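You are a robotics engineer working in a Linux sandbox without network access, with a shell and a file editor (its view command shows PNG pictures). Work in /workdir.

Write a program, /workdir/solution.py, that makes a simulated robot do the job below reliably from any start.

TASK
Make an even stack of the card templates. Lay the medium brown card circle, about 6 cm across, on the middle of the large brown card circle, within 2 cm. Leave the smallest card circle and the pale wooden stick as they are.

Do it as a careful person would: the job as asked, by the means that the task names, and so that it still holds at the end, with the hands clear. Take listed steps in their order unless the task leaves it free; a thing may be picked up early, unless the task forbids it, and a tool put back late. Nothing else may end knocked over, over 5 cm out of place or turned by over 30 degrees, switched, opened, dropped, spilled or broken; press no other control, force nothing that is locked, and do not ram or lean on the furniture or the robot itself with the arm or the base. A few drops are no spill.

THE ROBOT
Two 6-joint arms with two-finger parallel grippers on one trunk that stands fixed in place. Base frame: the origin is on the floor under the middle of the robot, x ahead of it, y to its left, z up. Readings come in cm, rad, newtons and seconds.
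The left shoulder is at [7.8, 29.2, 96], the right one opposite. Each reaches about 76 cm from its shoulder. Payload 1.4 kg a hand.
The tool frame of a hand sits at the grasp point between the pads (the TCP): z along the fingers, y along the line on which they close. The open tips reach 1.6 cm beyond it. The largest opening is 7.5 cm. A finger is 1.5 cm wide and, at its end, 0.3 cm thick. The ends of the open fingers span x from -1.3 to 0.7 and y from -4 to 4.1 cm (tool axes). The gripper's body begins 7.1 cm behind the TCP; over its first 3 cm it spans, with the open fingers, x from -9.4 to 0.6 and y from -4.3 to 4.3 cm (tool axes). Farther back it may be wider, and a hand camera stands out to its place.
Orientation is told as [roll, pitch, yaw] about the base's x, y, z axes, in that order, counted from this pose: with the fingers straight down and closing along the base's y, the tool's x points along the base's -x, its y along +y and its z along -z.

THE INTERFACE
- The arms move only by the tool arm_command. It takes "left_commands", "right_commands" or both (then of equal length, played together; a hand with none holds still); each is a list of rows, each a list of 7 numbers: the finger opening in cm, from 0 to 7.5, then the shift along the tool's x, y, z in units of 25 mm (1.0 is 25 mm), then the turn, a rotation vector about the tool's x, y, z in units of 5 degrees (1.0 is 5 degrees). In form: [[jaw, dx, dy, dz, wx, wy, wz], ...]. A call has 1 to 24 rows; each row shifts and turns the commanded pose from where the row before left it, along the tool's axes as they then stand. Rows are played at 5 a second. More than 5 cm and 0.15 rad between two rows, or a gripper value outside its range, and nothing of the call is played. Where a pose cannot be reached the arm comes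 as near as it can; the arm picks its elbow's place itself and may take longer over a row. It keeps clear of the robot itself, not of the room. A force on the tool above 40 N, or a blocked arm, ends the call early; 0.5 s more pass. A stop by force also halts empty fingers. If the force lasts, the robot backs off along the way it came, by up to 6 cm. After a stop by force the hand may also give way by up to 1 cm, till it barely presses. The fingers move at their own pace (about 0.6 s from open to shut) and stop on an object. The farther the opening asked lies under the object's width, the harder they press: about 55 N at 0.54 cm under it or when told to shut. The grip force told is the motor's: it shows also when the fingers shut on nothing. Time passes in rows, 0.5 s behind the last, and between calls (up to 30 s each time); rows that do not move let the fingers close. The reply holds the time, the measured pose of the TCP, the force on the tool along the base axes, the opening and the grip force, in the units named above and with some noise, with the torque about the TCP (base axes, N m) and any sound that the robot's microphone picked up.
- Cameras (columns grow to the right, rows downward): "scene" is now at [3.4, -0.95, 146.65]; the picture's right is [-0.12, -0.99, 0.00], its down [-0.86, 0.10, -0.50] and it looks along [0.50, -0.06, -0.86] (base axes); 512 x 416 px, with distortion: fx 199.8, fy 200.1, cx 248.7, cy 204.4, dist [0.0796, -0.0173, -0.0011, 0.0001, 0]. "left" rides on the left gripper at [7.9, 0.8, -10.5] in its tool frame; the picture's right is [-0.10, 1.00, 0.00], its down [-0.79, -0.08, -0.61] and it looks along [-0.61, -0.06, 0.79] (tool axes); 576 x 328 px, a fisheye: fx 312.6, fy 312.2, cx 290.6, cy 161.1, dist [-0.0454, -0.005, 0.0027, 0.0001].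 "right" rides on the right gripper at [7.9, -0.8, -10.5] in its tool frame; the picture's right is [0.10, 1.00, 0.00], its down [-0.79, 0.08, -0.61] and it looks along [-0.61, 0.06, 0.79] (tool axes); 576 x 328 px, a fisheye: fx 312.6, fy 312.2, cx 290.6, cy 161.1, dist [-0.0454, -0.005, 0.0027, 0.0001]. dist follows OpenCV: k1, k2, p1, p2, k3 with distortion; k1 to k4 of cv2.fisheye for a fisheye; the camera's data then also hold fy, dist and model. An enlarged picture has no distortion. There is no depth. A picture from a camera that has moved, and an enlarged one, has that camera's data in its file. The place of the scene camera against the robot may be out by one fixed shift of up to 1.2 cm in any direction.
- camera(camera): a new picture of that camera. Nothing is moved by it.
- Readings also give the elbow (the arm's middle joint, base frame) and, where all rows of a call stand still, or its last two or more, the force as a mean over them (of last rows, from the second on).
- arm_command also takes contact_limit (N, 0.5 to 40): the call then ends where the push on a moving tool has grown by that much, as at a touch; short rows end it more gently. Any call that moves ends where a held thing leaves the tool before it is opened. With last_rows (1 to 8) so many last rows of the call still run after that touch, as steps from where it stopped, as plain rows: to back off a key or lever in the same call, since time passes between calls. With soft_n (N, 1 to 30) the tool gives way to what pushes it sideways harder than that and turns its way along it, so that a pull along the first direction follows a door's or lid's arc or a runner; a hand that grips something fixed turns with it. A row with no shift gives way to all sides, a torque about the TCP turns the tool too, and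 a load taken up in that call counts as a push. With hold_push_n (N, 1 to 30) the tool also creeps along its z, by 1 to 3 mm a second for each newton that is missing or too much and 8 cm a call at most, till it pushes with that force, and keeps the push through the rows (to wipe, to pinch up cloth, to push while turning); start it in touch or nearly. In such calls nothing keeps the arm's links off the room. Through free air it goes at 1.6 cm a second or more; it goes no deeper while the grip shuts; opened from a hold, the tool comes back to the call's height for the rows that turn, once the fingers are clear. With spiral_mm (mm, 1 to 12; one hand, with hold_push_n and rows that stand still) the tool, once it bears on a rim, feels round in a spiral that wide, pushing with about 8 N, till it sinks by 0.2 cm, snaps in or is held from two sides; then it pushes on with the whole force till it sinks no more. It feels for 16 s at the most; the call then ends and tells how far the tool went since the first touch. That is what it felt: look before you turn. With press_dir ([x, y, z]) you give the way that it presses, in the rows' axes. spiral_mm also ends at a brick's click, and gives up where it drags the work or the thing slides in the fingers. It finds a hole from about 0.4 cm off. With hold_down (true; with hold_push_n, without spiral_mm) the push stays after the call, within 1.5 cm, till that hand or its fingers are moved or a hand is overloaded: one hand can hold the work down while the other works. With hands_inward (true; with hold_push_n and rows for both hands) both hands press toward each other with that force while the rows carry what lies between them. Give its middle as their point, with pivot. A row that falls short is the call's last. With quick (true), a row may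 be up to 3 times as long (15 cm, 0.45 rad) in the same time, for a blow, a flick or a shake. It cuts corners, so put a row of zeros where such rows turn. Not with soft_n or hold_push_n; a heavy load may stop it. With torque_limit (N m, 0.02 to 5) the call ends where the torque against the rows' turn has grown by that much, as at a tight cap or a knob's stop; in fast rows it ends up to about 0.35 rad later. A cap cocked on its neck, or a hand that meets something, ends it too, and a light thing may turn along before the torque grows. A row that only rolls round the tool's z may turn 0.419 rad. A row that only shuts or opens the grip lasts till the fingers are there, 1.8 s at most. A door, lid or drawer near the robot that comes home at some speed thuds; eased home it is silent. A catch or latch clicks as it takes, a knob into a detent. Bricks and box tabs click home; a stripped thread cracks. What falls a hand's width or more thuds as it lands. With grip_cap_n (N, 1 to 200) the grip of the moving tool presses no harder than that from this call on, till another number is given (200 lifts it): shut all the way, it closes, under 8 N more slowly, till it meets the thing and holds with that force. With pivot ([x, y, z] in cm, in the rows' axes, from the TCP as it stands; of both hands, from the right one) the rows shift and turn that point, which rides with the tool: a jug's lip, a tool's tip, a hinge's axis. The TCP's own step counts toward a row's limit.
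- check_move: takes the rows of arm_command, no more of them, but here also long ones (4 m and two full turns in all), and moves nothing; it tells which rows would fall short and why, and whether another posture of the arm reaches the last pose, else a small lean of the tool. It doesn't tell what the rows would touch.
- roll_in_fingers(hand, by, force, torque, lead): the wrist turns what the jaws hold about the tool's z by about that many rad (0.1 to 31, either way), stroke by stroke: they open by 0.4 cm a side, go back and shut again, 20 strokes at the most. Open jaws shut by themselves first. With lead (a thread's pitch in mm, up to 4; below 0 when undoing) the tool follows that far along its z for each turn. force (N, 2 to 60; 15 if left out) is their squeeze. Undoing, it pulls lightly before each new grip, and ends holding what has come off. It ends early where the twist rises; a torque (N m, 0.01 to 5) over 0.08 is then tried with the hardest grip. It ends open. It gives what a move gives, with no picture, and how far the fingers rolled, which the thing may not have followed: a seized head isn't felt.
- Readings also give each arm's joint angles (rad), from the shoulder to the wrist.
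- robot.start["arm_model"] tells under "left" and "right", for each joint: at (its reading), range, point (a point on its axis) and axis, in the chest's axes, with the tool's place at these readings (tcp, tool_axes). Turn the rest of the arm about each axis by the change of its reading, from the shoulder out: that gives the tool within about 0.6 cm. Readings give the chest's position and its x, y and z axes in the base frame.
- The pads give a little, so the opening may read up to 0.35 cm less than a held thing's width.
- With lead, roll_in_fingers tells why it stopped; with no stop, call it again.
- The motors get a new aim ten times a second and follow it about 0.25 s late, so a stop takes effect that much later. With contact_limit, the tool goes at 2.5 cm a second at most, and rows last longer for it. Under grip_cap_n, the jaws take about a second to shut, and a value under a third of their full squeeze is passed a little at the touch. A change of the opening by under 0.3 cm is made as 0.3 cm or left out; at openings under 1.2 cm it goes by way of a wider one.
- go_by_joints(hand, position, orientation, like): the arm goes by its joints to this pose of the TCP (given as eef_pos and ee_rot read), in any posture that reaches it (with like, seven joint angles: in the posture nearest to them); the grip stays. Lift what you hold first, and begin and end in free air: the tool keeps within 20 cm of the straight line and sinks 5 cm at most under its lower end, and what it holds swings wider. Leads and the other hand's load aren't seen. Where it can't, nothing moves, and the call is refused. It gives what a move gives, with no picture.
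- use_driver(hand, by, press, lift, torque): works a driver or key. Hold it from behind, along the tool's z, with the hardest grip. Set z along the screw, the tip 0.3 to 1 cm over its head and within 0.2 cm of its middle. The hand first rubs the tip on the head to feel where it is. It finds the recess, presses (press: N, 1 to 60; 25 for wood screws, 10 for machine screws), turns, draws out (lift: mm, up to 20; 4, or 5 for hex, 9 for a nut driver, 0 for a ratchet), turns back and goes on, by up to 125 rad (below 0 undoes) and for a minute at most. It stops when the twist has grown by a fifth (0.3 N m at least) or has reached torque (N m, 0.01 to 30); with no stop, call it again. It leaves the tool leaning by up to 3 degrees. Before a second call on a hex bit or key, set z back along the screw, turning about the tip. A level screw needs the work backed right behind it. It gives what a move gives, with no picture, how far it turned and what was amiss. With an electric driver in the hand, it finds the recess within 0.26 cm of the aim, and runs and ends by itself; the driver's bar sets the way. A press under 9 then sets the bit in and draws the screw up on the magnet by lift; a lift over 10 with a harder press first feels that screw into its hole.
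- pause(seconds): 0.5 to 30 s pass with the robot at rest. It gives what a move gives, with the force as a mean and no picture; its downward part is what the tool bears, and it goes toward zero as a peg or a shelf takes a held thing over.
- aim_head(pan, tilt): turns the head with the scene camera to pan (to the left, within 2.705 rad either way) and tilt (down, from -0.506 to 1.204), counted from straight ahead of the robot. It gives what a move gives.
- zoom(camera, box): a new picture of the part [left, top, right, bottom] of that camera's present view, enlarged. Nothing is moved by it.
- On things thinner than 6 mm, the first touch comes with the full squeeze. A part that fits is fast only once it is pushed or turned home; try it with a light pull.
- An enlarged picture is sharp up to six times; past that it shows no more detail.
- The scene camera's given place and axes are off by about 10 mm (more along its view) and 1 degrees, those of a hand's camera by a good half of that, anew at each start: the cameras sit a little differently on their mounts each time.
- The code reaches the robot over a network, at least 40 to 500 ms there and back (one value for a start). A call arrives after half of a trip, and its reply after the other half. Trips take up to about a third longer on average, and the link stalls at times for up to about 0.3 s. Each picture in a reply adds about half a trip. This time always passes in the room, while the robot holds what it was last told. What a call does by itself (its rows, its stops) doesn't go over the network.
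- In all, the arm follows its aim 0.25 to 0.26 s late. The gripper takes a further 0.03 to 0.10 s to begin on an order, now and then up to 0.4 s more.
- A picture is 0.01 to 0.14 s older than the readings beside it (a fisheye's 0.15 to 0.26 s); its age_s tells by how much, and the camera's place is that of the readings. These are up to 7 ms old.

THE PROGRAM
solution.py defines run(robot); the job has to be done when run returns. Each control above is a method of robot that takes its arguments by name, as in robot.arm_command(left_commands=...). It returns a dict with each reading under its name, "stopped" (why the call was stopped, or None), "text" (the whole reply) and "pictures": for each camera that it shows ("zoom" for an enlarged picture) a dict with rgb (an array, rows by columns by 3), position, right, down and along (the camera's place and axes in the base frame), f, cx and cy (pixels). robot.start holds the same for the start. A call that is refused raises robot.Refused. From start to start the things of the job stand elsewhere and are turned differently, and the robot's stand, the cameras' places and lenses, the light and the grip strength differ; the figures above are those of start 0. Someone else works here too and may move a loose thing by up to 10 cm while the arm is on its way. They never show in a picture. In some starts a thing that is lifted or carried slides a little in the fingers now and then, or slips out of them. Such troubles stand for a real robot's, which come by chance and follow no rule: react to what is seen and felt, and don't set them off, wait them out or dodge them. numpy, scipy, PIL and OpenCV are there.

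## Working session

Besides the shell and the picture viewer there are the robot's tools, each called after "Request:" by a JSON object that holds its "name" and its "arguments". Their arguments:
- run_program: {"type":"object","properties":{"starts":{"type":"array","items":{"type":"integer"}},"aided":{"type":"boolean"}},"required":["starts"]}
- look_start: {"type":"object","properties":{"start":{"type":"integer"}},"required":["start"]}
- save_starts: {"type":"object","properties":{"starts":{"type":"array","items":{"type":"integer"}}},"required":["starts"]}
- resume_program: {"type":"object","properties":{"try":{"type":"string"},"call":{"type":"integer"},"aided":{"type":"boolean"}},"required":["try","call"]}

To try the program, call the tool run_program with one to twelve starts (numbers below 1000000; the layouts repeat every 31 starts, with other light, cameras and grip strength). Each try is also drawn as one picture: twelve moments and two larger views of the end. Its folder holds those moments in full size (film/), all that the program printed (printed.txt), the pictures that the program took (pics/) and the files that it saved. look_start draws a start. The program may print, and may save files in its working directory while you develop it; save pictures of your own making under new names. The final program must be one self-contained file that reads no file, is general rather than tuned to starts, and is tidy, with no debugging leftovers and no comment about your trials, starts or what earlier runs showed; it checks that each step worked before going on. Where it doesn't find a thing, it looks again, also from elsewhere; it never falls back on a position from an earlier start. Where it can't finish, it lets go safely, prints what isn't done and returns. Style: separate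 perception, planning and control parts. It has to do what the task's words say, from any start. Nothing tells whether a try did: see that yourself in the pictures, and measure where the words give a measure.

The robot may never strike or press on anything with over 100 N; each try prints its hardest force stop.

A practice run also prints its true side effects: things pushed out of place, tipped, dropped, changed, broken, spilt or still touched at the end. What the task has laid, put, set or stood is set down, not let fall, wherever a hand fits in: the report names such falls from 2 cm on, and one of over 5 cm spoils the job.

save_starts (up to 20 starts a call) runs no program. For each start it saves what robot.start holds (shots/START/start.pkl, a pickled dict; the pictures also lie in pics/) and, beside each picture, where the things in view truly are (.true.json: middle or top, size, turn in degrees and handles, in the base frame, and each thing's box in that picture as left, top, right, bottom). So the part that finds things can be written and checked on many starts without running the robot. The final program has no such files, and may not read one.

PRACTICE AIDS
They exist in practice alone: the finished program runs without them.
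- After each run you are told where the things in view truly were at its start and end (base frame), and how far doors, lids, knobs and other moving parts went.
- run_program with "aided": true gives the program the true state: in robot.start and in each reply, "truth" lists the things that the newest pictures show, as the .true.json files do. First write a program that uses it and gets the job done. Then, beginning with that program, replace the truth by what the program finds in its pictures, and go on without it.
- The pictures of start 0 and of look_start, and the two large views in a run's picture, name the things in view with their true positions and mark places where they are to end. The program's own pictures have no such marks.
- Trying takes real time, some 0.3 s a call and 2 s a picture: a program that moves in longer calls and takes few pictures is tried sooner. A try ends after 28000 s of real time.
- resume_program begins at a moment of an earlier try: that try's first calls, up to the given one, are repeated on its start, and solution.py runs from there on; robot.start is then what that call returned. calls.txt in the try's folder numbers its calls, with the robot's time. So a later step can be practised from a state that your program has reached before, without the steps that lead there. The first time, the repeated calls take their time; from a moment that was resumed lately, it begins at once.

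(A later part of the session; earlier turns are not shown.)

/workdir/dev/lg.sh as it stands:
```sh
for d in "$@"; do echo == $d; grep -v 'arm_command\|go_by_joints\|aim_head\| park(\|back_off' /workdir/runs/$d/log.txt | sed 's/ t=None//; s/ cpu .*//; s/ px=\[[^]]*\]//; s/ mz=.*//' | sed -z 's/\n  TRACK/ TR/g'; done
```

```bash
cd /workdir; cat runs/026_start3/printed.txt | head -20; cat runs/026_start3/log.txt | cut -c1-150 | head -130; cat dev/t11.py
```

```text
dict_keys(['stopped', 'text', 'right hand would fall short', 'truth', 'pictures']) {'stopped': None, 'text': 'right hand would fall short: row 1, 2, 3, 4, 5, 6, 7 (row 1: joint 6 at its end (1 is at the shoulder); short by 9.6 cm and 0.716 rad; no clear posture reaches the last pose from here)', 'right hand would fall short': 'row 1, 2, 3, 4, 5, 6, 7 (row 1: joint 6 at its end (1 is at the shoulder); short by 9.6 cm and 0.716 rad; no clear posture reaches the last pose from here)'}
(27-5j) 0 -180 False right hand would fall short: row 1, 2, 3, 4, 5, 6, 7 (row 1: joint 6 at its end (1 is at the shoulder); short by 9.6 cm and 0.716
(27-5j) 0 -135 False right hand would fall short: row 1, 2, 3, 4, 5, 6, 7 (row 1: joint 6 at its end (1 is at the shoulder); short by 2.5 cm and 0.122
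(27-5j) 0 -90 True every row is in reach
(27-5j) 0 -45 True every row is in reach
(27-5j) 0 0 True every row is in reach
(27-5j) 0 45 True every row is in reach
(27-5j) 0 90 True right hand would fall short: row 6, 7 (row 6: the arm would meet the robot's body; short by 2.3 cm and 0.0 rad; no clear posture rea
(27-5j) 0 135 False right hand would fall short: row 1, 2, 3, 4, 5, 6, 7 (row 1: joint 6 at its end (1 is at the shoulder); short by 13.6 cm and 1.379
(27-5j) 14 -180 False right hand would fall short: row 1, 2, 3, 4, 5, 6, 7 (row 1: joint 6 at its end (1 is at the shoulder); short by 9.4 cm and 0.73
(27-5j) 14 -135 False right hand would fall short: row 1, 2, 3, 4, 5, 6, 7 (row 1: joint 6 at its end (1 is at the shoulder); short by 3.4 cm and 0.17
(27-5j) 14 -90 True every row is in reach
(27-5j) 14 -45 True right hand would fall short: row 7 (row 7: the arm would meet the robot's body; short by 1.4 cm and 0.0 rad; no clear posture reac
(27-5j) 14 0 True every row is in reach
(27-5j) 14 45 True every row is in reach
(27-5j) 14 90 True right hand would fall short: row 4, 5, 6, 7 (row 4: the arm would meet the robot's body; short by 1.8 cm and 0.0 rad; no clear post
(27-5j) 14 135 False right hand would fall short: row 1, 2, 3, 4, 5, 6, 7 (row 1: joint 6 at its end (1 is at the shoulder); short by 12.7 cm and 1.30
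(27-5j) 26 -180 False right hand would fall short: row 1, 2, 3, 4, 5, 6, 7 (row 1: joint 6 at its end (1 is at the shoulder); short by 9.4 cm and 0.73
(27-5j) 26 -135 False right hand would fall short: row 1, 2, 3, 4, 5, 6, 7 (row 1: joint 6 at its end (1 is at the shoulder); short by 4.3 cm and 0.20
(27-5j) 26 -90 True right hand would fall short: row 6, 7 (row 6: the arm would meet the robot's body; short by 1.0 cm and 0.0 rad; no clear posture r
(27-5j) 26 -45 True right hand would fall short: row 6, 7 (row 6: the arm would meet the robot's body; short by 2.3 cm and 0.0 rad; no clear posture r
(27-5j) 26 0 True right hand would fall short: row 6, 7 (row 6: the arm would meet the robot's body; short by 1.9 cm and 0.0 rad; no clear posture rea
(27-5j) 26 45 True right hand would fall short: row 3, 4, 5, 6, 7 (row 3: the arm would meet the robot's body; short by 2.1 cm and 0.0 rad; another po
(27-5j) 26 90 True right hand would fall short: row 2, 3, 4, 5, 6, 7 (row 2: the arm would meet the robot's body; short by 2.0 cm and 0.0 rad; no clea
(27-5j) 26 135 False right hand would fall short: row 1, 2, 3, 4, 5, 6, 7 (row 1: joint 6 at its end (1 is at the shoulder); short by 12.1 cm and 1.25
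(27-15j) 0 -180 False right hand would fall short: row 1, 2, 3, 4, 5, 6, 7 (row 1: joint 6 at its end (1 is at the shoulder); short by 6.2 cm and 0.73
(27-15j) 0 -135 False right hand would fall short: row 1, 2, 3, 4, 5, 6, 7 (row 1: joint 6 at its end (1 is at the shoulder); short by 1.3 cm and 0.10
(27-15j) 0 -90 True every row is in reach
(27-15j) 0 -45 True every row is in reach
(27-15j) 0 0 True every row is in reach
(27-15j) 0 45 True every row is in reach
(27-15j) 0 90 True right hand would fall short: row 6, 7 (row 6: the arm would meet the robot's body; short by 0.4 cm and 0.0 rad; another posture of 
(27-15j) 0 135 False right hand would fall short: row 1, 2, 3, 4, 5, 6, 7 (row 1: joint 6 at its end (1 is at the shoulder); short by 0.8 cm and 0.157
(27-15j) 14 -180 False right hand would fall short: row 1, 2, 3, 4, 5, 6, 7 (row 1: joint 6 at its end (1 is at the shoulder); short by 5.6 cm and 0.6
(27-15j) 14 -135 False right hand would fall short: row 1, 2, 3, 4, 5, 6, 7 (row 1: joint 6 at its end (1 is at the shoulder); short by 1.5 cm and 0.1
(27-15j) 14 -90 True every row is in reach
(27-15j) 14 -45 True right hand would fall short: row 7 (row 7: the arm would meet the robot's body; short by 1.1 cm and 0.0 rad; no clear posture rea
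(27-15j) 14 0 True every row is in reach
(27-15j) 14 45 True every row is in reach
(27-15j) 14 90 True right hand would fall short: row 4, 5, 6, 7 (row 4: the arm would meet the robot's body; short by 1.5 cm and 0.0 rad; no clear pos
(27-15j) 14 135 False right hand would fall short: row 3, 4, 5, 6, 7 (row 3: joint 6 at its end (1 is at the shoulder); short by 2.1 cm and 0.0 rad; n
(27-15j) 26 -180 False right hand would fall short: row 1, 2, 3, 4, 5, 6, 7 (row 1: joint 6 at its end (1 is at the shoulder); short by 5.2 cm and 0.6
(27-15j) 26 -135 False right hand would fall short: row 1, 2, 3, 4, 5, 6, 7 (row 1: joint 6 at its end (1 is at the shoulder); short by 1.8 cm and 0.1
(27-15j) 26 -90 True right hand would fall short: row 3, 4, 5, 6, 7 (row 3: the arm would meet the robot's body; short by 0.5 cm and 0.0 rad; no clear
(27-15j) 26 -45 True right hand would fall short: row 6, 7 (row 6: the arm would meet the robot's body; short by 2.1 cm and 0.0 rad; no clear posture 
(27-15j) 26 0 True right hand would fall short: row 1, 2, 3, 4, 5, 6, 7 (row 1: the arm would meet the robot's body; short by 5.3 cm and 0.209 rad; no
(27-15j) 26 45 True right hand would fall short: row 3, 4, 5, 6, 7 (row 3: the arm would meet the robot's body; short by 1.8 cm and 0.0 rad; another p
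(27-15j) 26 90 True right hand would fall short: row 2, 3, 4, 5, 6, 7 (row 2: the arm would meet the robot's body; short by 2.0 cm and 0.0 rad; no cle
(27-15j) 26 135 False right hand would fall short: row 1, 2, 3, 4, 5, 6, 7 (row 1: the arm would meet the robot's body; short by 0.6 cm and 0.087 rad;
(32+0j) 0 -180 False right hand would fall short: row 1, 2, 3, 4, 5, 6, 7 (row 1: joint 6 at its end (1 is at the shoulder); short by 11.8 cm and 0.76
(32+0j) 0 -135 False right hand would fall short: row 1, 2, 3, 4, 5, 6, 7 (row 1: joint 6 at its end (1 is at the shoulder); short by 3.5 cm and 0.14 
(32+0j) 0 -90 True every row is in reach
(32+0j) 0 -45 True every row is in reach
(32+0j) 0 0 True every row is in reach
(32+0j) 0 45 True every row is in reach
(32+0j) 0 90 True every row is in reach
(32+0j) 0 135 False right hand would fall short: row 1, 2, 3, 4, 5, 6, 7 (row 1: joint 6 at its end (1 is at the shoulder); short by 16.4 cm and 1.431
(32+0j) 14 -180 False right hand would fall short: row 1, 2, 3, 4, 5, 6, 7 (row 1: joint 6 at its end (1 is at the shoulder); short by 11.4 cm and 0.7
(32+0j) 14 -135 False right hand would fall short: row 1, 2, 3, 4, 5, 6, 7 (row 1: joint 6 at its end (1 is at the shoulder); short by 4.3 cm and 0.19
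(32+0j) 14 -90 True every row is in reach
(32+0j) 14 -45 True every row is in reach
(32+0j) 14 0 True every row is in reach
(32+0j) 14 45 True every row is in reach
(32+0j) 14 90 True every row is in reach
(32+0j) 14 135 False right hand would fall short: row 1, 2, 3, 4, 5, 6, 7 (row 1: joint 6 at its end (1 is at the shoulder); short by 15.3 cm and 1.37
(32+0j) 26 -180 False right hand would fall short: row 1, 2, 3, 4, 5, 6, 7 (row 1: joint 6 at its end (1 is at the shoulder); short by 11.3 cm and 0.8
(32+0j) 26 -135 False right hand would fall short: row 1, 2, 3, 4, 5, 6, 7 (row 1: joint 6 at its end (1 is at the shoulder); short by 5.0 cm and 0.24
(32+0j) 26 -90 True every row is in reach
(32+0j) 26 -45 True right hand would fall short: row 6, 7 (row 6: the arm would meet the robot's body; short by 1.4 cm and 0.0 rad; another posture of
(32+0j) 26 0 True every row is in reach
(32+0j) 26 45 True every row is in reach
(32+0j) 26 90 True right hand would fall short: row 2, 3, 4, 5, 6, 7 (row 2: the arm would meet the robot's body; short by 0.4 cm and 0.0 rad; another
(32+0j) 26 135 False right hand would fall short: row 1, 2, 3, 4, 5, 6, 7 (row 1: joint 6 at its end (1 is at the shoulder); short by 14.5 cm and 1.32
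(22-8j) 0 -180 False right hand would fall short: row 1, 2, 3, 4, 5, 6, 7 (row 1: joint 6 at its end (1 is at the shoulder); short by 8.4 cm and 0.663
(22-8j) 0 -135 False right hand would fall short: row 1, 2, 3, 4, 5, 6, 7 (row 1: joint 6 at its end (1 is at the shoulder); short by 1.9 cm and 0.087
(22-8j) 0 -90 True every row is in reach
(22-8j) 0 -45 True every row is in reach
(22-8j) 0 0 True every row is in reach
(22-8j) 0 45 True right hand would fall short: row 4, 5, 6, 7 (row 4: the arm would meet the robot's body; short by 0.6 cm and 0.0 rad; no clear postu
(22-8j) 0 90 True right hand would fall short: row 4, 5, 6, 7 (row 4: the arm would meet the robot's body; short by 1.6 cm and 0.0 rad; no clear postu
(22-8j) 0 135 False right hand would fall short: row 1, 2, 3, 4, 5, 6, 7 (row 1: joint 6 at its end (1 is at the shoulder); short by 12.1 cm and 1.292
(22-8j) 14 -180 False right hand would fall short: row 1, 2, 3, 4, 5, 6, 7 (row 1: joint 6 at its end (1 is at the shoulder); short by 8.4 cm and 0.68
(22-8j) 14 -135 False right hand would fall short: row 1, 2, 3, 4, 5, 6, 7 (row 1: joint 6 at its end (1 is at the shoulder); short by 3.1 cm and 0.15
(22-8j) 14 -90 True right hand would fall short: row 3, 4, 5, 6, 7 (row 3: the arm would meet the robot's body; short by 1.3 cm and 0.0 rad; no clear 
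(22-8j) 14 -45 True right hand would fall short: row 7 (row 7: the arm would meet the robot's body; short by 1.4 cm and 0.0 rad; no clear posture reac
(22-8j) 14 0 True right hand would fall short: row 2, 3, 4, 5, 6, 7 (row 2: the arm would meet the robot's body; short by 2.0 cm and 0.0 rad; no clear
(22-8j) 14 45 True right hand would fall short: row 1, 2, 3, 4, 5, 6, 7 (row 1: the arm would meet the robot's body; short by 0.7 cm and 0.052 rad; no
(22-8j) 14 90 True right hand would fall short: row 2, 3, 4, 5, 6, 7 (row 2: the arm would meet the robot's body; short by 2.0 cm and 0.0 rad; no clea
(22-8j) 14 135 False right hand would fall short: row 1, 2, 3, 4, 5, 6, 7 (row 1: joint 6 at its end (1 is at the shoulder); short by 11.5 cm and 1.22
(22-8j) 26 -180 False right hand would fall short: row 1, 2, 3, 4, 5, 6, 7 (row 1: joint 6 at its end (1 is at the shoulder); short by 8.7 cm and 0.68
(22-8j) 26 -135 False right hand would fall short: row 1, 2, 3, 4, 5, 6, 7 (row 1: joint 6 at its end (1 is at the shoulder); short by 4.3 cm and 0.22
(22-8j) 26 -90 True right hand would fall short: row 1, 2, 3, 4, 5, 6, 7 (row 1: the arm would meet the robot's body; short by 3.7 cm and 0.087 rad; n
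(22-8j) 26 -45 True right hand would fall short: row 1, 2, 3, 4, 5, 6, 7 (row 1: the arm would meet the robot's body; short by 0.6 cm and 0.017 rad; n
(22-8j) 26 0 True right hand would fall short: row 1, 2, 3, 4, 5, 6, 7 (row 1: the arm would meet the robot's body; short by 2.6 cm and 0.105 rad; no 
(22-8j) 26 45 True right hand would fall short: row 1, 2, 3, 4, 5, 6, 7 (row 1: the arm would meet the robot's body; short by 4.0 cm and 0.262 rad; no
(22-8j) 26 90 True right hand would fall short: row 1, 2, 3, 4, 5, 6, 7 (row 1: the arm would meet the robot's body; short by 3.9 cm and 0.384 rad; no
(22-8j) 26 135 False right hand would fall short: row 1, 2, 3, 4, 5, 6, 7 (row 1: the arm would meet the robot's body; short by 12.0 cm and 1.257 rad;
(27+3j) 0 -180 False right hand would fall short: row 1, 2, 3, 4, 5, 6, 7 (row 1: joint 6 at its end (1 is at the shoulder); short by 12.9 cm and 0.73
(27+3j) 0 -135 False right hand would fall short: row 1, 2, 3, 4, 5, 6, 7 (row 1: joint 6 at its end (1 is at the shoulder); short by 3.7 cm and 0.14 
(27+3j) 0 -90 True every row is in reach
(27+3j) 0 -45 True every row is in reach
(27+3j) 0 0 True every row is in reach
(27+3j) 0 45 True every row is in reach
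(27+3j) 0 90 True right hand would fall short: row 6, 7 (row 6: the arm would meet the robot's body; short by 2.2 cm and 0.0 rad; no clear posture rea
(27+3j) 0 135 False right hand would fall short: row 1, 2, 3, 4, 5, 6, 7 (row 1: joint 6 at its end (1 is at the shoulder); short by 17.8 cm and 1.379
(27+3j) 14 -180 False right hand would fall short: row 1, 2, 3, 4, 5, 6, 7 (row 1: joint 6 at its end (1 is at the shoulder); short by 12.9 cm and 0.7
(27+3j) 14 -135 False right hand would fall short: row 1, 2, 3, 4, 5, 6, 7 (row 1: joint 6 at its end (1 is at the shoulder); short by 5.1 cm and 0.19
(27+3j) 14 -90 True right hand would fall short: row 7 (row 7: the arm would meet the robot's body; short by 0.6 cm and 0.0 rad; no clear posture reac
(27+3j) 14 -45 True right hand would fall short: row 7 (row 7: the arm would meet the robot's body; short by 1.2 cm and 0.0 rad; no clear posture reac
(27+3j) 14 0 True every row is in reach
(27+3j) 14 45 True right hand would fall short: row 5, 6, 7 (row 5: the arm would meet the robot's body; short by 1.3 cm and 0.0 rad; another posture 
(27+3j) 14 90 True right hand would fall short: row 4, 5, 6, 7 (row 4: the arm would meet the robot's body; short by 1.8 cm and 0.0 rad; no clear post
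(27+3j) 14 135 False right hand would fall short: row 1, 2, 3, 4, 5, 6, 7 (row 1: joint 6 at its end (1 is at the shoulder); short by 17.0 cm and 1.32
(27+3j) 26 -180 False right hand would fall short: row 1, 2, 3, 4, 5, 6, 7 (row 1: joint 6 at its end (1 is at the shoulder); short by 13.1 cm and 0.7
(27+3j) 26 -135 False right hand would fall short: row 1, 2, 3, 4, 5, 6, 7 (row 1: joint 6 at its end (1 is at the shoulder); short by 6.3 cm and 0.24
(27+3j) 26 -90 True right hand would fall short: row 6, 7 (row 6: the arm would meet the robot's body; short by 1.4 cm and 0.0 rad; no clear posture r
(27+3j) 26 -45 True right hand would fall short: row 5, 6, 7 (row 5: the arm would meet the robot's body; short by 0.4 cm and 0.0 rad; no clear postur
(27+3j) 26 0 True right hand would fall short: row 4, 5, 6, 7 (row 4: the arm would meet the robot's body; short by 1.3 cm and 0.0 rad; no clear postu
(27+3j) 26 45 True right hand would fall short: row 2, 3, 4, 5, 6, 7 (row 2: the arm would meet the robot's body; short by 1.0 cm and 0.0 rad; no clea
(27+3j) 26 90 True right hand would fall short: row 2, 3, 4, 5, 6, 7 (row 2: the arm would meet the robot's body; short by 1.9 cm and 0.0 rad; no clea
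(27+3j) 26 135 False right hand would fall short: row 1, 2, 3, 4, 5, 6, 7 (row 1: joint 6 at its end (1 is at the shoulder); short by 16.5 cm and 1.29
import pickle,sys,numpy as np,itertools
sys.path.insert(0,'/workdir/dev'); from main import *
np.set_printoptions(precision=2,suppress=True,linewidth=170)
st=pickle.load(open('shots/0/start.pkl','rb'))
Lc,Rc=Chain(st,'left'),Chain(st,'right'); print(Rc.low,Rc.high)
def slider(chain,start,goal,heading,back,cam):
    outward = towards(start - chain.base)
    camera_side = min((heading * turn(cam), heading * turn(-cam)), key=lambda side: abs(side + outward))
    for tilt in range(12, 50, 2):
        tool = tool_axes(heading * slope(back) + outward * slope(tilt), camera_side)
        if all(chain.at_ease(chain.solve(xyz(place, BENCH_HEIGHT + 2), tool)) for place in (start, goal)): return tool
for L in (33-15j,33+0j,38+0j,43-10j):
  for way,grip in ((-8.6-3.3j,2.06+1.29j),(-9.2-1.4j,2.28+.83j)):
   for back,cam in ((18,75),(30,75),(30,60),(30,90)):
    tool=slider(Lc,L+12.5+9.3j+grip,L+grip,-towards(grip),back,cam)
    if tool is None: print(L,back,cam,'none'); continue
    sweep=np.vstack([Lc.balls(Lc.solve(xyz(p,75.3),tool)) for p in (L-way+grip,L+grip)]); line=''
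    for offset in (0,25):
        for lean in (10,18):
            for roll in (-105,-90):
                away=towards(way)*turn(offset); spot=L+away*6.1
                t=tool_axes(-away*slope(lean),towards(Rc.base-spot)*turn(roll))
                B=Rc.balls(Rc.solve(xyz(spot,75.3),t)); D=np.linalg.norm(B[:,None,:3]-sweep[None,:,:3],axis=2)-B[:,None,3]-sweep[None,:,3]
                i,j=np.unravel_index(D.argmin(),D.shape)
                line+= f' {D.min():4.1f}({i},{j%len(B)})'
    print(L,f"{way:.0f}",back,cam,tool[:,2],f"camh {(sweep[5,2]-75.3):.1f}",line)
```

```bash
cd /workdir; bash dev/lg.sh 024_start3 | cut -c1-260 | head -70; grep -n "!!\|STOP" runs/024_start*/log.txt | cut -c1-300 | head -20
```

```text
== 024_start3
   [4] camera TRUE L=(33.00,-5.00) M-L=(12.50,9.30) |15.58|
   [5] zoom TRUE L=(33.00,-5.00) M-L=(12.50,9.30) |15.58|
SURVEY L=(34.27,-4.25) r=8.35 M-L=(13.15,9.50) r=3.11
 stack(.)
   plan_route (11.64,7.92) (10.14,6.34) (9.99,3.39) (2.13,1.33)
   plan_slider z=[ 0.04 -0.33 -0.94] x=[-0.71  0.66 -0.26]
 approach(left, ., ., True, (2.13,1.33))
left come_near((49.54,6.58), .)
   [8] camera TRUE L=(33.00,-5.00) M-L=(12.50,9.30) |15.58| TR L=(32.40,-5.83) M-L=(13.09,9.46) |16.15| tip-M=(3.62,6.84) |7.74| h=75.26 tilt=[2.07 1.19] yaw=-0.0 range=14.49 sup=[0.72 1.  ]
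   [10] camera TRUE L=(33.00,-5.00) M-L=(12.50,9.30) |15.58| TR L=(32.44,-5.89) M-L=(13.07,9.36) |16.08| tip-M=(1.77,1.61) |2.39| h=75.75 tilt=[2.07 0.89] yaw=-0.0 range=14.49 sup=[0.59 0.97]
   [11] zoom TRUE L=(33.00,-5.00) M-L=(12.50,9.30) |15.58|
   has_changed False
 set_down(left, ., True, (2.13,1.33), 0.25)
left land((47.64,4.79), 75.75, 3.00)
   [18] camera TRUE L=(33.00,-5.00) M-L=(12.50,9.30) |15.58| TR L=(32.50,-5.94) M-L=(13.04,9.32) |16.03| tip-M=(1.94,1.54) |2.48| h=75.70 tilt=[1.9  0.69] yaw=-0.0 range=14.31 sup=[0.57 0.88]
 cross_rim(left, ., .)
left drag((-1.40,-1.40), 2.00)
   [21] camera TRUE L=(33.00,-5.00) M-L=(11.20,8.10) |13.82| TR L=(32.46,-6.08) M-L=(11.69,8.11) |14.23| tip-M=(1.94,1.52) |2.47| h=75.84 tilt=[2.07 0.56] yaw=-0.0 range=14.32 sup=[0.53 0.88]
left drag((-1.55,-1.78), 2.00)
   [24] camera TRUE L=(33.00,-5.00) M-L=(9.50,6.50) |11.51| TR L=(32.51,-6.17) M-L=(10.00,6.47) |11.91| tip-M=(2.00,1.46) |2.48| h=75.84 tilt=[2.27 0.64] yaw=-0.0 range=14.32 sup=[0.56 0.82]
left press(10.00)
left drag((-0.01,-3.08), 1.50)
   [31] camera TRUE L=(33.00,-5.00) M-L=(9.60,3.90) |10.36| TR L=(32.35,-6.70) M-L=(9.99,3.82) |10.70| tip-M=(2.10,1.95) |2.87| h=75.61 tilt=[2.58 0.74] yaw=-0.0 range=14.00 sup=[0.38 0.67]
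left press(3.00)
 slide_to_middle(left, right, ., .)
left drag((-1.16,-0.44), 2.00)
   [34] camera TRUE L=(33.00,-5.00) M-L=(8.70,3.50) |9.38| TR L=(32.50,-6.18) M-L=(9.11,3.50) |9.76| tip-M=(1.95,1.56) |2.50| h=75.94 tilt=[2.28 0.64] yaw=-0.0 range=14.23 sup=[0.4  0.61]
   plan_holder (-5.93,-2.27) z=[ 0.41  0.16 -0.9 ] x=[ 0.84 -0.46  0.3 ]
 approach(right, ., ., False, (-5.93,-2.27))
right come_near((28.34,-6.53), .)
   [37] camera TRUE L=(33.00,-5.00) M-L=(8.70,3.50) |9.38| TR L=(33.26,-5.35) M-L=(13.15,9.50) |16.22| tip-M=(-22.99,-12.54) |26.19| h=74.88 tilt=[ 0.54 -1.21] yaw=0.0 range=14.35 sup=[0.49]
PRINT Setback: the right arm was held up: out of reach.
left lift(2.00)
right lift(2.00)
   [46] camera TRUE L=(33.00,-5.00) M-L=(8.60,3.60) |9.32|
   [47] zoom TRUE L=(33.00,-5.00) M-L=(8.60,3.60) |9.32|
SURVEY L=(34.24,-4.28) r=8.35 M-L=(9.03,3.64) r=3.08
 stack(.)
   plan_slider z=[-0.04 -0.3  -0.95] x=[-0.59  0.78 -0.22]
 approach(left, ., ., True, (1.74,0.70))
left come_near((45.01,0.06), .)
   [50] camera TRUE L=(33.00,-5.00) M-L=(8.60,3.60) |9.32| TR L=(32.44,-5.85) M-L=(8.97,3.62) |9.67| tip-M=(4.11,5.84) |7.14| h=75.51 tilt=[2.54 1.14] yaw=0.0 range=14.46 sup=[0.57 0.68]
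   [52] camera TRUE L=(33.00,-5.00) M-L=(8.60,3.60) |9.32| TR L=(32.47,-5.98) M-L=(8.98,3.54) |9.66| tip-M=(1.58,0.90) |1.82| h=75.84 tilt=[2.75 0.93] yaw=0.0 range=14.46 sup=[0.57 0.64]
   [53] zoom TRUE L=(33.00,-5.00) M-L=(8.60,3.60) |9.32|
   has_changed False
 set_down(left, ., True, (1.74,0.70), 0.50)
left land((43.20,-1.73), 75.84, 3.00)
   [61] camera TRUE L=(33.00,-5.00) M-L=(8.60,3.60) |9.32| TR L=(32.34,-6.47) M-L=(8.98,3.59) |9.67| tip-M=(1.83,1.22) |2.20| h=75.76 tilt=[2.6  0.75] yaw=0.0 range=14.19 sup=[0.62 0.53]
 slide_to_middle(left, right, ., .)
   plan_holder (-5.89,-2.36) z=[ 0.41  0.16 -0.9 ] x=[ 0.84 -0.46  0.3 ]
 approach(right, ., ., False, (-5.89,-2.36))
right come_near((28.35,-6.64), .)
   [64] camera TRUE L=(33.00,-5.00) M-L=(8.60,3.60) |9.32| TR L=(33.24,-5.44) M-L=(9.03,3.64) |9.74| tip-M=(-18.84,-6.68) |19.98| h=74.81 tilt=[ 0.52 -0.99] yaw=0.0 range=14.38 sup=[0.49]
PRINT Setback: the right arm was held up: out of reach.
left lift(2.00)
right lift(2.00)
   [73] camera TRUE L=(33.00,-5.00) M-L=(8.50,3.60) |9.23|
   [74] zoom TRUE L=(33.00,-5.00) M-L=(8.50,3.60) |9.23|
SURVEY L=(34.24,-4.28) r=8.35 M-L=(8.97,3.66) r=3.09
 stack(.)
   plan_slider z=[-0.04 -0.3  -0.95] x=[-0.59  0.78 -0.22]
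 approach(left, ., ., True, (1.75,0.71))
left come_near((44.97,0.09), .)
   [77] camera TRUE L=(33.00,-5.00) M-L=(8.50,3.60) |9.23| TR L=(32.56,-5.85) M-L=(8.90,3.63) |9.61| tip-M=(4.02,5.87) |7.11| h=75.42 tilt=[2.5 0.9] yaw=0.2 range=14.46 sup=[0.57 0.68]
   [79] camera TRUE L=(33.00,-5.00) M-L=(8.50,3.60) |9.23| TR L=(32.48,-6.07) M-L=(8.94,3.59) |9.63| tip-M=(1.61,0.99) |1.89| h=75.81 tilt=[2.66 0.88] yaw=0.2 range=14.46 sup=[0.59 0.63]
   [80] zoom TRUE L=(33.00,-5.00) M-L=(8.50,3.60) |9.23|
   has_changed False
 set_down(left, ., True, (1.75,0.71), 0.50)
left land((43.16,-1.76), 75.81, 3.00)
```

```bash
cd /workdir; cp dev/main.py dev/main_v1.py; python dev/t11.py; grep -n "land(" -A9 runs/024_start4/log.txt | cut -c1-170 | head -70
```

```text
[-2.58 -1.54  0.03 -1.54  0.03 -2.06] [3.02 2.06 3.05 1.54 3.11 2.06]
(33-15j) -9-3j 18 75 [ 0.09 -0.43 -0.9 ] camh 9.0   2.1(14,12)  1.5(14,12)  3.2(14,12)  2.6(14,12)  3.4(14,9)  2.6(14,9)  4.6(14,9)  3.8(14,9)
(33-15j) -9-3j 30 75 [-0.01 -0.58 -0.82] camh 7.5   3.8(14,12)  3.1(14,12)  4.9(14,12)  4.2(14,12)  5.1(14,9)  4.3(14,9)  6.3(14,9)  5.5(14,9)
(33-15j) -9-3j 30 60 [-0.01 -0.58 -0.82] camh 8.5   4.1(14,12)  3.5(14,12)  5.2(14,12)  4.6(14,12)  5.8(5,12)  5.2(14,12)  7.2(14,12)  6.3(14,12)
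(33-15j) -9-3j 30 90 [-0.04 -0.56 -0.83] camh 7.2   3.0(14,9)  2.5(14,9)  4.2(14,9)  3.7(14,9)  3.8(14,6)  3.2(14,6)  4.9(14,6)  4.3(14,6)
(33-15j) -9-1j 18 75 [ 0.12 -0.43 -0.89] camh 8.5   0.5(14,12)  0.0(14,12)  1.6(14,12)  1.2(14,12)  1.7(14,9)  1.1(14,9)  2.9(14,9)  2.3(14,9)
(33-15j) -9-1j 30 75 [ 0.01 -0.55 -0.83] camh 7.3   2.1(14,12)  1.5(14,12)  3.1(14,12)  2.6(14,12)  3.3(14,9)  2.6(14,9)  4.5(14,9)  3.8(14,9)
(33-15j) -9-1j 30 60 [ 0.01 -0.55 -0.83] camh 7.9   2.3(14,12)  1.9(14,12)  3.4(14,12)  3.0(14,12)  4.3(14,9)  3.6(14,12)  5.4(14,12)  4.7(14,12)
(33-15j) -9-1j 30 90 [-0.02 -0.53 -0.85] camh 7.3   1.4(14,9)  1.0(11,6)  2.5(14,9)  1.6(8,6)  2.2(14,6)  1.8(14,6)  3.2(14,6)  2.8(14,6)
(33+0j) -9-3j 18 75 [-0.08 -0.25 -0.96] camh 12.0   1.6(14,12)  0.1(8,9)  2.8(11,12)  1.3(8,9)  2.1(14,12)  1.5(8,6)  3.3(14,12)  2.7(8,6)
(33+0j) -9-3j 30 75 [-0.14 -0.41 -0.9 ] camh 10.5   2.8(14,12)  1.7(8,9)  4.0(14,12)  2.7(8,9)  3.7(14,12)  3.1(11,9)  4.9(14,12)  4.3(11,9)
(33+0j) -9-3j 30 60 [-0.11 -0.43 -0.9 ] camh 11.1   3.3(14,12)  2.3(11,12)  4.5(14,12)  3.4(11,12)  3.9(14,12)  3.4(14,12)  5.1(14,12)  4.7(14,12)
(33+0j) -9-3j 30 90 [-0.14 -0.41 -0.9 ] camh 9.7   2.1(8,6)  0.2(8,6)  3.1(8,6)  1.2(8,6)  2.6(14,9)  1.7(11,6)  3.8(14,9)  2.8(11,6)
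(33+0j) -9-1j 18 75 [-0.08 -0.21 -0.97] camh 12.0  -0.2(8,9) -1.8(8,9)  0.9(8,9) -0.3(8,9)  1.1(11,9) -0.7(8,6)  2.3(11,9)  0.4(8,6)
(33+0j) -9-1j 30 75 [-0.13 -0.36 -0.92] camh 10.5   1.1(8,9) -0.9(8,9)  2.1(8,9)  0.3(8,9)  2.4(14,12)  0.5(8,6)  3.6(14,12)  1.6(8,6)
(33+0j) -9-1j 30 60 [-0.09 -0.38 -0.92] camh 10.9   1.5(11,12)  0.2(8,9)  2.5(11,12)  1.1(8,12)  2.6(14,12)  2.3(11,12)  3.8(14,12)  3.3(8,9)
(33+0j) -9-1j 30 90 [-0.16 -0.34 -0.92] camh 10.1  -0.3(8,6) -1.7(8,9)  0.7(8,6) -0.6(8,9)  1.1(11,6) -0.7(8,6)  2.1(11,6)  0.1(8,6)
(38+0j) -9-3j 18 75 [ 0.09 -0.31 -0.95] camh 10.4   0.7(14,12)  0.4(14,12)  1.8(14,12)  1.5(11,12)  1.6(14,9)  1.3(14,9)  2.8(14,9)  2.5(14,9)
(38+0j) -9-3j 30 75 [ 0.04 -0.47 -0.88] camh 8.9   2.0(14,12)  1.6(14,12)  3.1(14,12)  2.8(14,12)  3.0(14,9)  2.6(14,9)  4.2(14,9)  3.7(14,9)
(38+0j) -9-3j 30 60 [ 0.08 -0.48 -0.87] camh 9.2   2.2(14,12)  1.9(14,12)  3.4(14,12)  3.1(14,12)  3.8(14,12)  3.1(14,12)  4.9(14,12)  4.2(14,12)
(38+0j) -9-3j 30 90 [ 0.   -0.46 -0.89] camh 8.7   1.8(14,9)  0.5(8,6)  3.0(14,9)  1.3(8,6)  2.2(14,6)  1.7(11,6)  3.3(14,6)  2.8(11,6)
(38+0j) -9-1j 18 75 [ 0.1  -0.27 -0.96] camh 10.5  -0.3(14,12) -2.1(8,9)  0.9(11,12) -1.1(8,9)  0.6(14,9) -0.6(8,6)  1.7(14,9)  0.4(8,6)
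(38+0j) -9-1j 30 75 [ 0.07 -0.42 -0.91] camh 9.0   0.4(14,12) -0.8(8,6)  1.5(14,12) -0.0(8,9)  1.4(14,9)  1.0(11,6)  2.5(14,9)  1.9(8,6)
(38+0j) -9-1j 30 60 [ 0.07 -0.42 -0.91] camh 9.4   0.9(14,12) -0.0(11,12)  2.1(14,12)  1.0(11,12)  2.1(14,12)  1.5(14,12)  3.2(14,12)  2.7(14,12)
(38+0j) -9-1j 30 90 [ 0.03 -0.4  -0.91] camh 9.1  -0.4(8,6) -2.1(8,6)  0.2(8,6) -1.6(8,6)  0.6(14,9) -0.5(11,6)  1.7(11,6)  0.5(11,6)
(43-10j) -9-3j 18 75 [ 0.33 -0.46 -0.82] camh 6.5   1.0(14,9)  0.4(14,9)  2.1(14,9)  1.6(14,9)  2.6(14,6)  1.8(14,9)  3.7(14,6)  3.0(14,9)
(43-10j) -9-3j 30 75 [ 0.26 -0.6  -0.76] camh 5.1   2.3(14,9)  1.6(14,9)  3.3(14,9)  2.7(14,9)  4.0(14,6)  3.3(14,6)  5.1(14,6)  4.3(14,6)
(43-10j) -9-3j 30 60 [ 0.26 -0.6  -0.76] camh 5.6   3.1(14,12)  2.2(14,12)  3.9(14,12)  3.2(14,12)  4.3(5,12)  4.1(14,9)  5.7(5,12)  5.2(14,9)
(43-10j) -9-3j 30 90 [ 0.26 -0.6  -0.76] camh 4.9   1.5(14,9)  0.8(14,9)  2.5(14,9)  1.8(14,9)  2.8(14,6)  2.0(14,6)  3.9(14,6)  3.1(14,6)
(43-10j) -9-1j 18 75 [ 0.35 -0.44 -0.83] camh 6.6  -0.8(14,9) -1.0(14,12)  0.4(14,9) -0.1(11,9)  0.7(14,9) -0.2(14,9)  1.7(14,9)  1.0(14,9)
(43-10j) -9-1j 30 75 [ 0.28 -0.56 -0.78] camh 5.5   0.2(14,9) -0.2(14,9)  1.3(14,9)  1.0(14,9)  1.9(14,6)  1.2(14,9)  3.0(14,6)  2.3(14,9)
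(43-10j) -9-1j 30 60 [ 0.32 -0.57 -0.76] camh 5.1   0.9(14,12)  0.1(14,12)  1.7(14,12)  1.0(14,12)  2.7(14,9)  1.9(14,9)  3.8(14,9)  3.0(14,9)
(43-10j) -9-1j 30 90 [ 0.28 -0.56 -0.78] camh 5.4  -0.7(14,9) -1.2(14,9)  0.3(14,9) -0.1(11,6)  0.6(14,6) -0.0(14,6)  1.5(14,6)  0.9(14,6)
24:left land((47.18,-4.22), 76.26, 3.00)
25-   [12] arm_command t=11.6 l n=2 tip=[46.99 -4.08 78.22] F=[1.2, -0.3, 1.4] w=0.0
26-   [13] arm_command t=12.5 l n=2 tip=[47.33 -4.3  77.83] F=[-5.0, 3.0, 1.4] w=0.0
27-   [14] arm_command t=13.5 l n=2 tip=[47.19 -4.23 77.41] F=[-0.7, 1.7, 0.0] w=0.0
28-   [15] arm_command t=14.5 l n=2 tip=[46.99 -4.09 76.61] F=[-5.8, 4.0, 1.2] w=0.0
29-   [16] arm_command t=15.4 l n=2 tip=[47.36 -4.3  76.59] F=[-4.8, 3.4, 1.0] w=0.0
30-   [17] arm_command t=17.2 l n=6 tip=[46.85 -3.78 75.67] F=[-2.3, 1.3, 3.1] w=0.0
31-   [18] arm_command t=18.4 l n=3 tip=[46.85 -3.8  75.62] F=[-0.9, 0.7, 5.1] w=0.0
32-   [19] camera t=None TRUE L=(33.00,-15.00) M-L=(12.50,9.30) |15.58| mz=75.4 lz=75.3
33-  TRACK L=(33.10,-15.19) M-L=(12.51,9.02) |15.42| tip-M=(1.24,2.37) |2.68| h=75.62 tilt=[-1.    0.26] yaw=-1.0 range=13.14 px=[293.5 111. ] sup=[0.66 0.79] cpu 0.1
--
37:left land((47.65,-4.90), 75.62, 3.00)
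38-   [22] arm_command t=21.7 l n=2 tip=[47.85 -5.03 78.17] F=[-3.4, 2.7, 0.4] w=0.0
39-   [23] arm_command t=22.7 l n=2 tip=[47.66 -4.81 77.47] F=[0.2, 0.4, 2.1] w=0.0
40-   [24] arm_command t=23.7 l n=2 tip=[47.58 -4.79 76.88] F=[0.5, 0.7, 1.6] w=0.0
41-   [25] arm_command t=24.6 l n=2 tip=[47.81 -4.99 76.52] F=[-4.1, 3.2, 0.1] w=0.0
42-   [26] arm_command t=25.6 l n=2 tip=[47.59 -4.83 75.9 ] F=[1.5, -1.0, 1.1] w=0.0
43-   [27] arm_command t=27.4 l n=6 tip=[47.54 -4.71 75.66] F=[-3.0, 2.6, 4.1] w=0.0
44-   [28] arm_command t=28.3 l n=2 tip=[47.54 -4.72 75.65] F=[-3.4, 1.7, 4.8] w=0.0
45-   [29] camera t=None TRUE L=(33.00,-15.00) M-L=(12.50,9.40) |15.64| mz=75.3 lz=75.3
46-  TRACK L=(32.99,-15.27) M-L=(12.57,9.14) |15.54| tip-M=(1.99,1.41) |2.44| h=75.65 tilt=[-0.73  0.45] yaw=-1.0 range=13.35 px=[293.5 111. ] sup=[0.62 0.88] cpu 0.1
--
112:left land((42.72,-10.83), 76.36, 3.00)
113-   [63] arm_command t=67.2 l n=3 tip=[ 42.42 -10.74  77.92] F=[2.1, -0.5, 0.4] w=0.0
114-   [64] arm_command t=68.2 l n=2 tip=[ 42.77 -10.71  77.91] F=[-5.2, 3.9, 0.3] w=0.0
115-   [65] arm_command t=69.2 l n=2 tip=[ 42.71 -11.02  77.37] F=[1.0, 0.5, 2.0] w=0.0
116-   [66] arm_command t=70.1 l n=2 tip=[ 42.84 -10.8   77.25] F=[0.0, -0.2, 0.1] w=0.0
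117-   [67] arm_command t=71.1 l n=2 tip=[ 42.58 -10.83  76.55] F=[-2.9, 3.2, 1.3] w=0.0
118-   [68] arm_command t=72.7 l n=5 tip=[ 42.41 -10.43  75.82] F=[-1.7, 2.1, 3.8] w=0.0
119-   [69] arm_command t=73.9 l n=3 tip=[ 42.38 -10.46  75.77] F=[-4.7, 4.7, 6.4] w=0.0
120-   [70] camera t=None TRUE L=(33.00,-15.00) M-L=(8.40,3.40) |9.06| mz=75.4 lz=75.3
121-  TRACK L=(32.94,-15.44) M-L=(8.42,3.35) |9.06| tip-M=(1.02,1.63) |1.92| h=75.77 tilt=[-0.26  0.49] yaw=-0.7 range=13.50 px=[293.5 111. ] sup=[0.7  0.47] cpu 0.1
--
134:right land((27.91,-18.70), 77.11, 3.00)
135-   [76] arm_command t=80.3 r n=3 tip=[ 27.56 -18.85  78.95] F=[0.0, -1.4, 1.4] w=0.0
136-   [77] arm_command t=81.3 r n=2 tip=[ 27.98 -18.68  78.46] F=[-4.3, -1.8, 2.3] w=0.0
137-   [78] arm_command t=82.2 r n=2 tip=[ 27.67 -18.77  77.9 ] F=[-0.3, 0.1, 2.1] w=0.0
138-   [79] arm_command t=83.2 r n=2 tip=[ 28.   -18.63  77.66] F=[-1.6, -2.6, 2.3] w=0.0
139-   [80] arm_command t=84.2 r n=2 tip=[ 27.87 -18.74  77.18] F=[0.0, 0.8, 3.0] w=0.0
140-   [81] arm_command t=85.5 r n=4 tip=[ 27.   -19.04  76.53] F=[-0.1, -1.6, 6.5] w=0.0
141-   [82] arm_command t=86.7 r n=3 tip=[ 27.31 -18.61  76.44] F=[-5.3, -3.6, 16.2] w=0.0
142-   [83] camera t=None TRUE L=(33.40,-14.70) M-L=(8.10,3.10) |8.67| mz=75.4 lz=75.3
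143-  TRACK L=(33.50,-15.12) M-L=(8.45,3.30) |9.07| tip-M=(-14.64,-6.80) |16.14| h=76.44 tilt=[-2.34  2.04] yaw=0.0 range=13.67 px=[306. 133.] sup=[0.47] cpu 0.0
--
147:right land((28.64,-18.73), 76.44, 3.00)
148-   [86] arm_command t=89.7 r n=2 tip=[ 28.82 -18.65  78.42] F=[-1.4, 1.1, 1.3] w=0.0
149-   [87] arm_command t=90.7 r n=2 tip=[ 28.32 -18.75  77.8 ] F=[-0.2, 0.3, 2.1] w=0.0
150-   [88] arm_command t=91.7 r n=2 tip=[ 28.85 -18.73  77.4 ] F=[-2.0, 0.6, 1.1] w=0.0
151-   [89] arm_command t=92.7 r n=2 tip=[ 28.25 -18.8   76.7 ] F=[-2.2, 0.4, 1.4] w=0.0
152-   [90] arm_command t=93.6 r n=2 tip=[ 28.57 -18.59  76.58] F=[-4.7, 0.6, 5.5] w=0.0
153-   [91] arm_command t=95.4 r n=6 tip=[ 28.53 -18.64  76.5 ] F=[-1.9, -1.0, 6.9] w=0.0
154-   [92] camera t=None TRUE L=(33.80,-14.40) M-L=(7.70,2.80) |8.19| mz=75.4 lz=75.3
155-  TRACK L=(33.86,-14.90) M-L=(8.45,3.30) |9.07| tip-M=(-13.77,-7.05) |15.47| h=76.50 tilt=[-2.45  2.14] yaw=0.0 range=13.72 px=[306.36 133.  ] sup=[0.45] cpu 0.0
156-right press(6.00)
```

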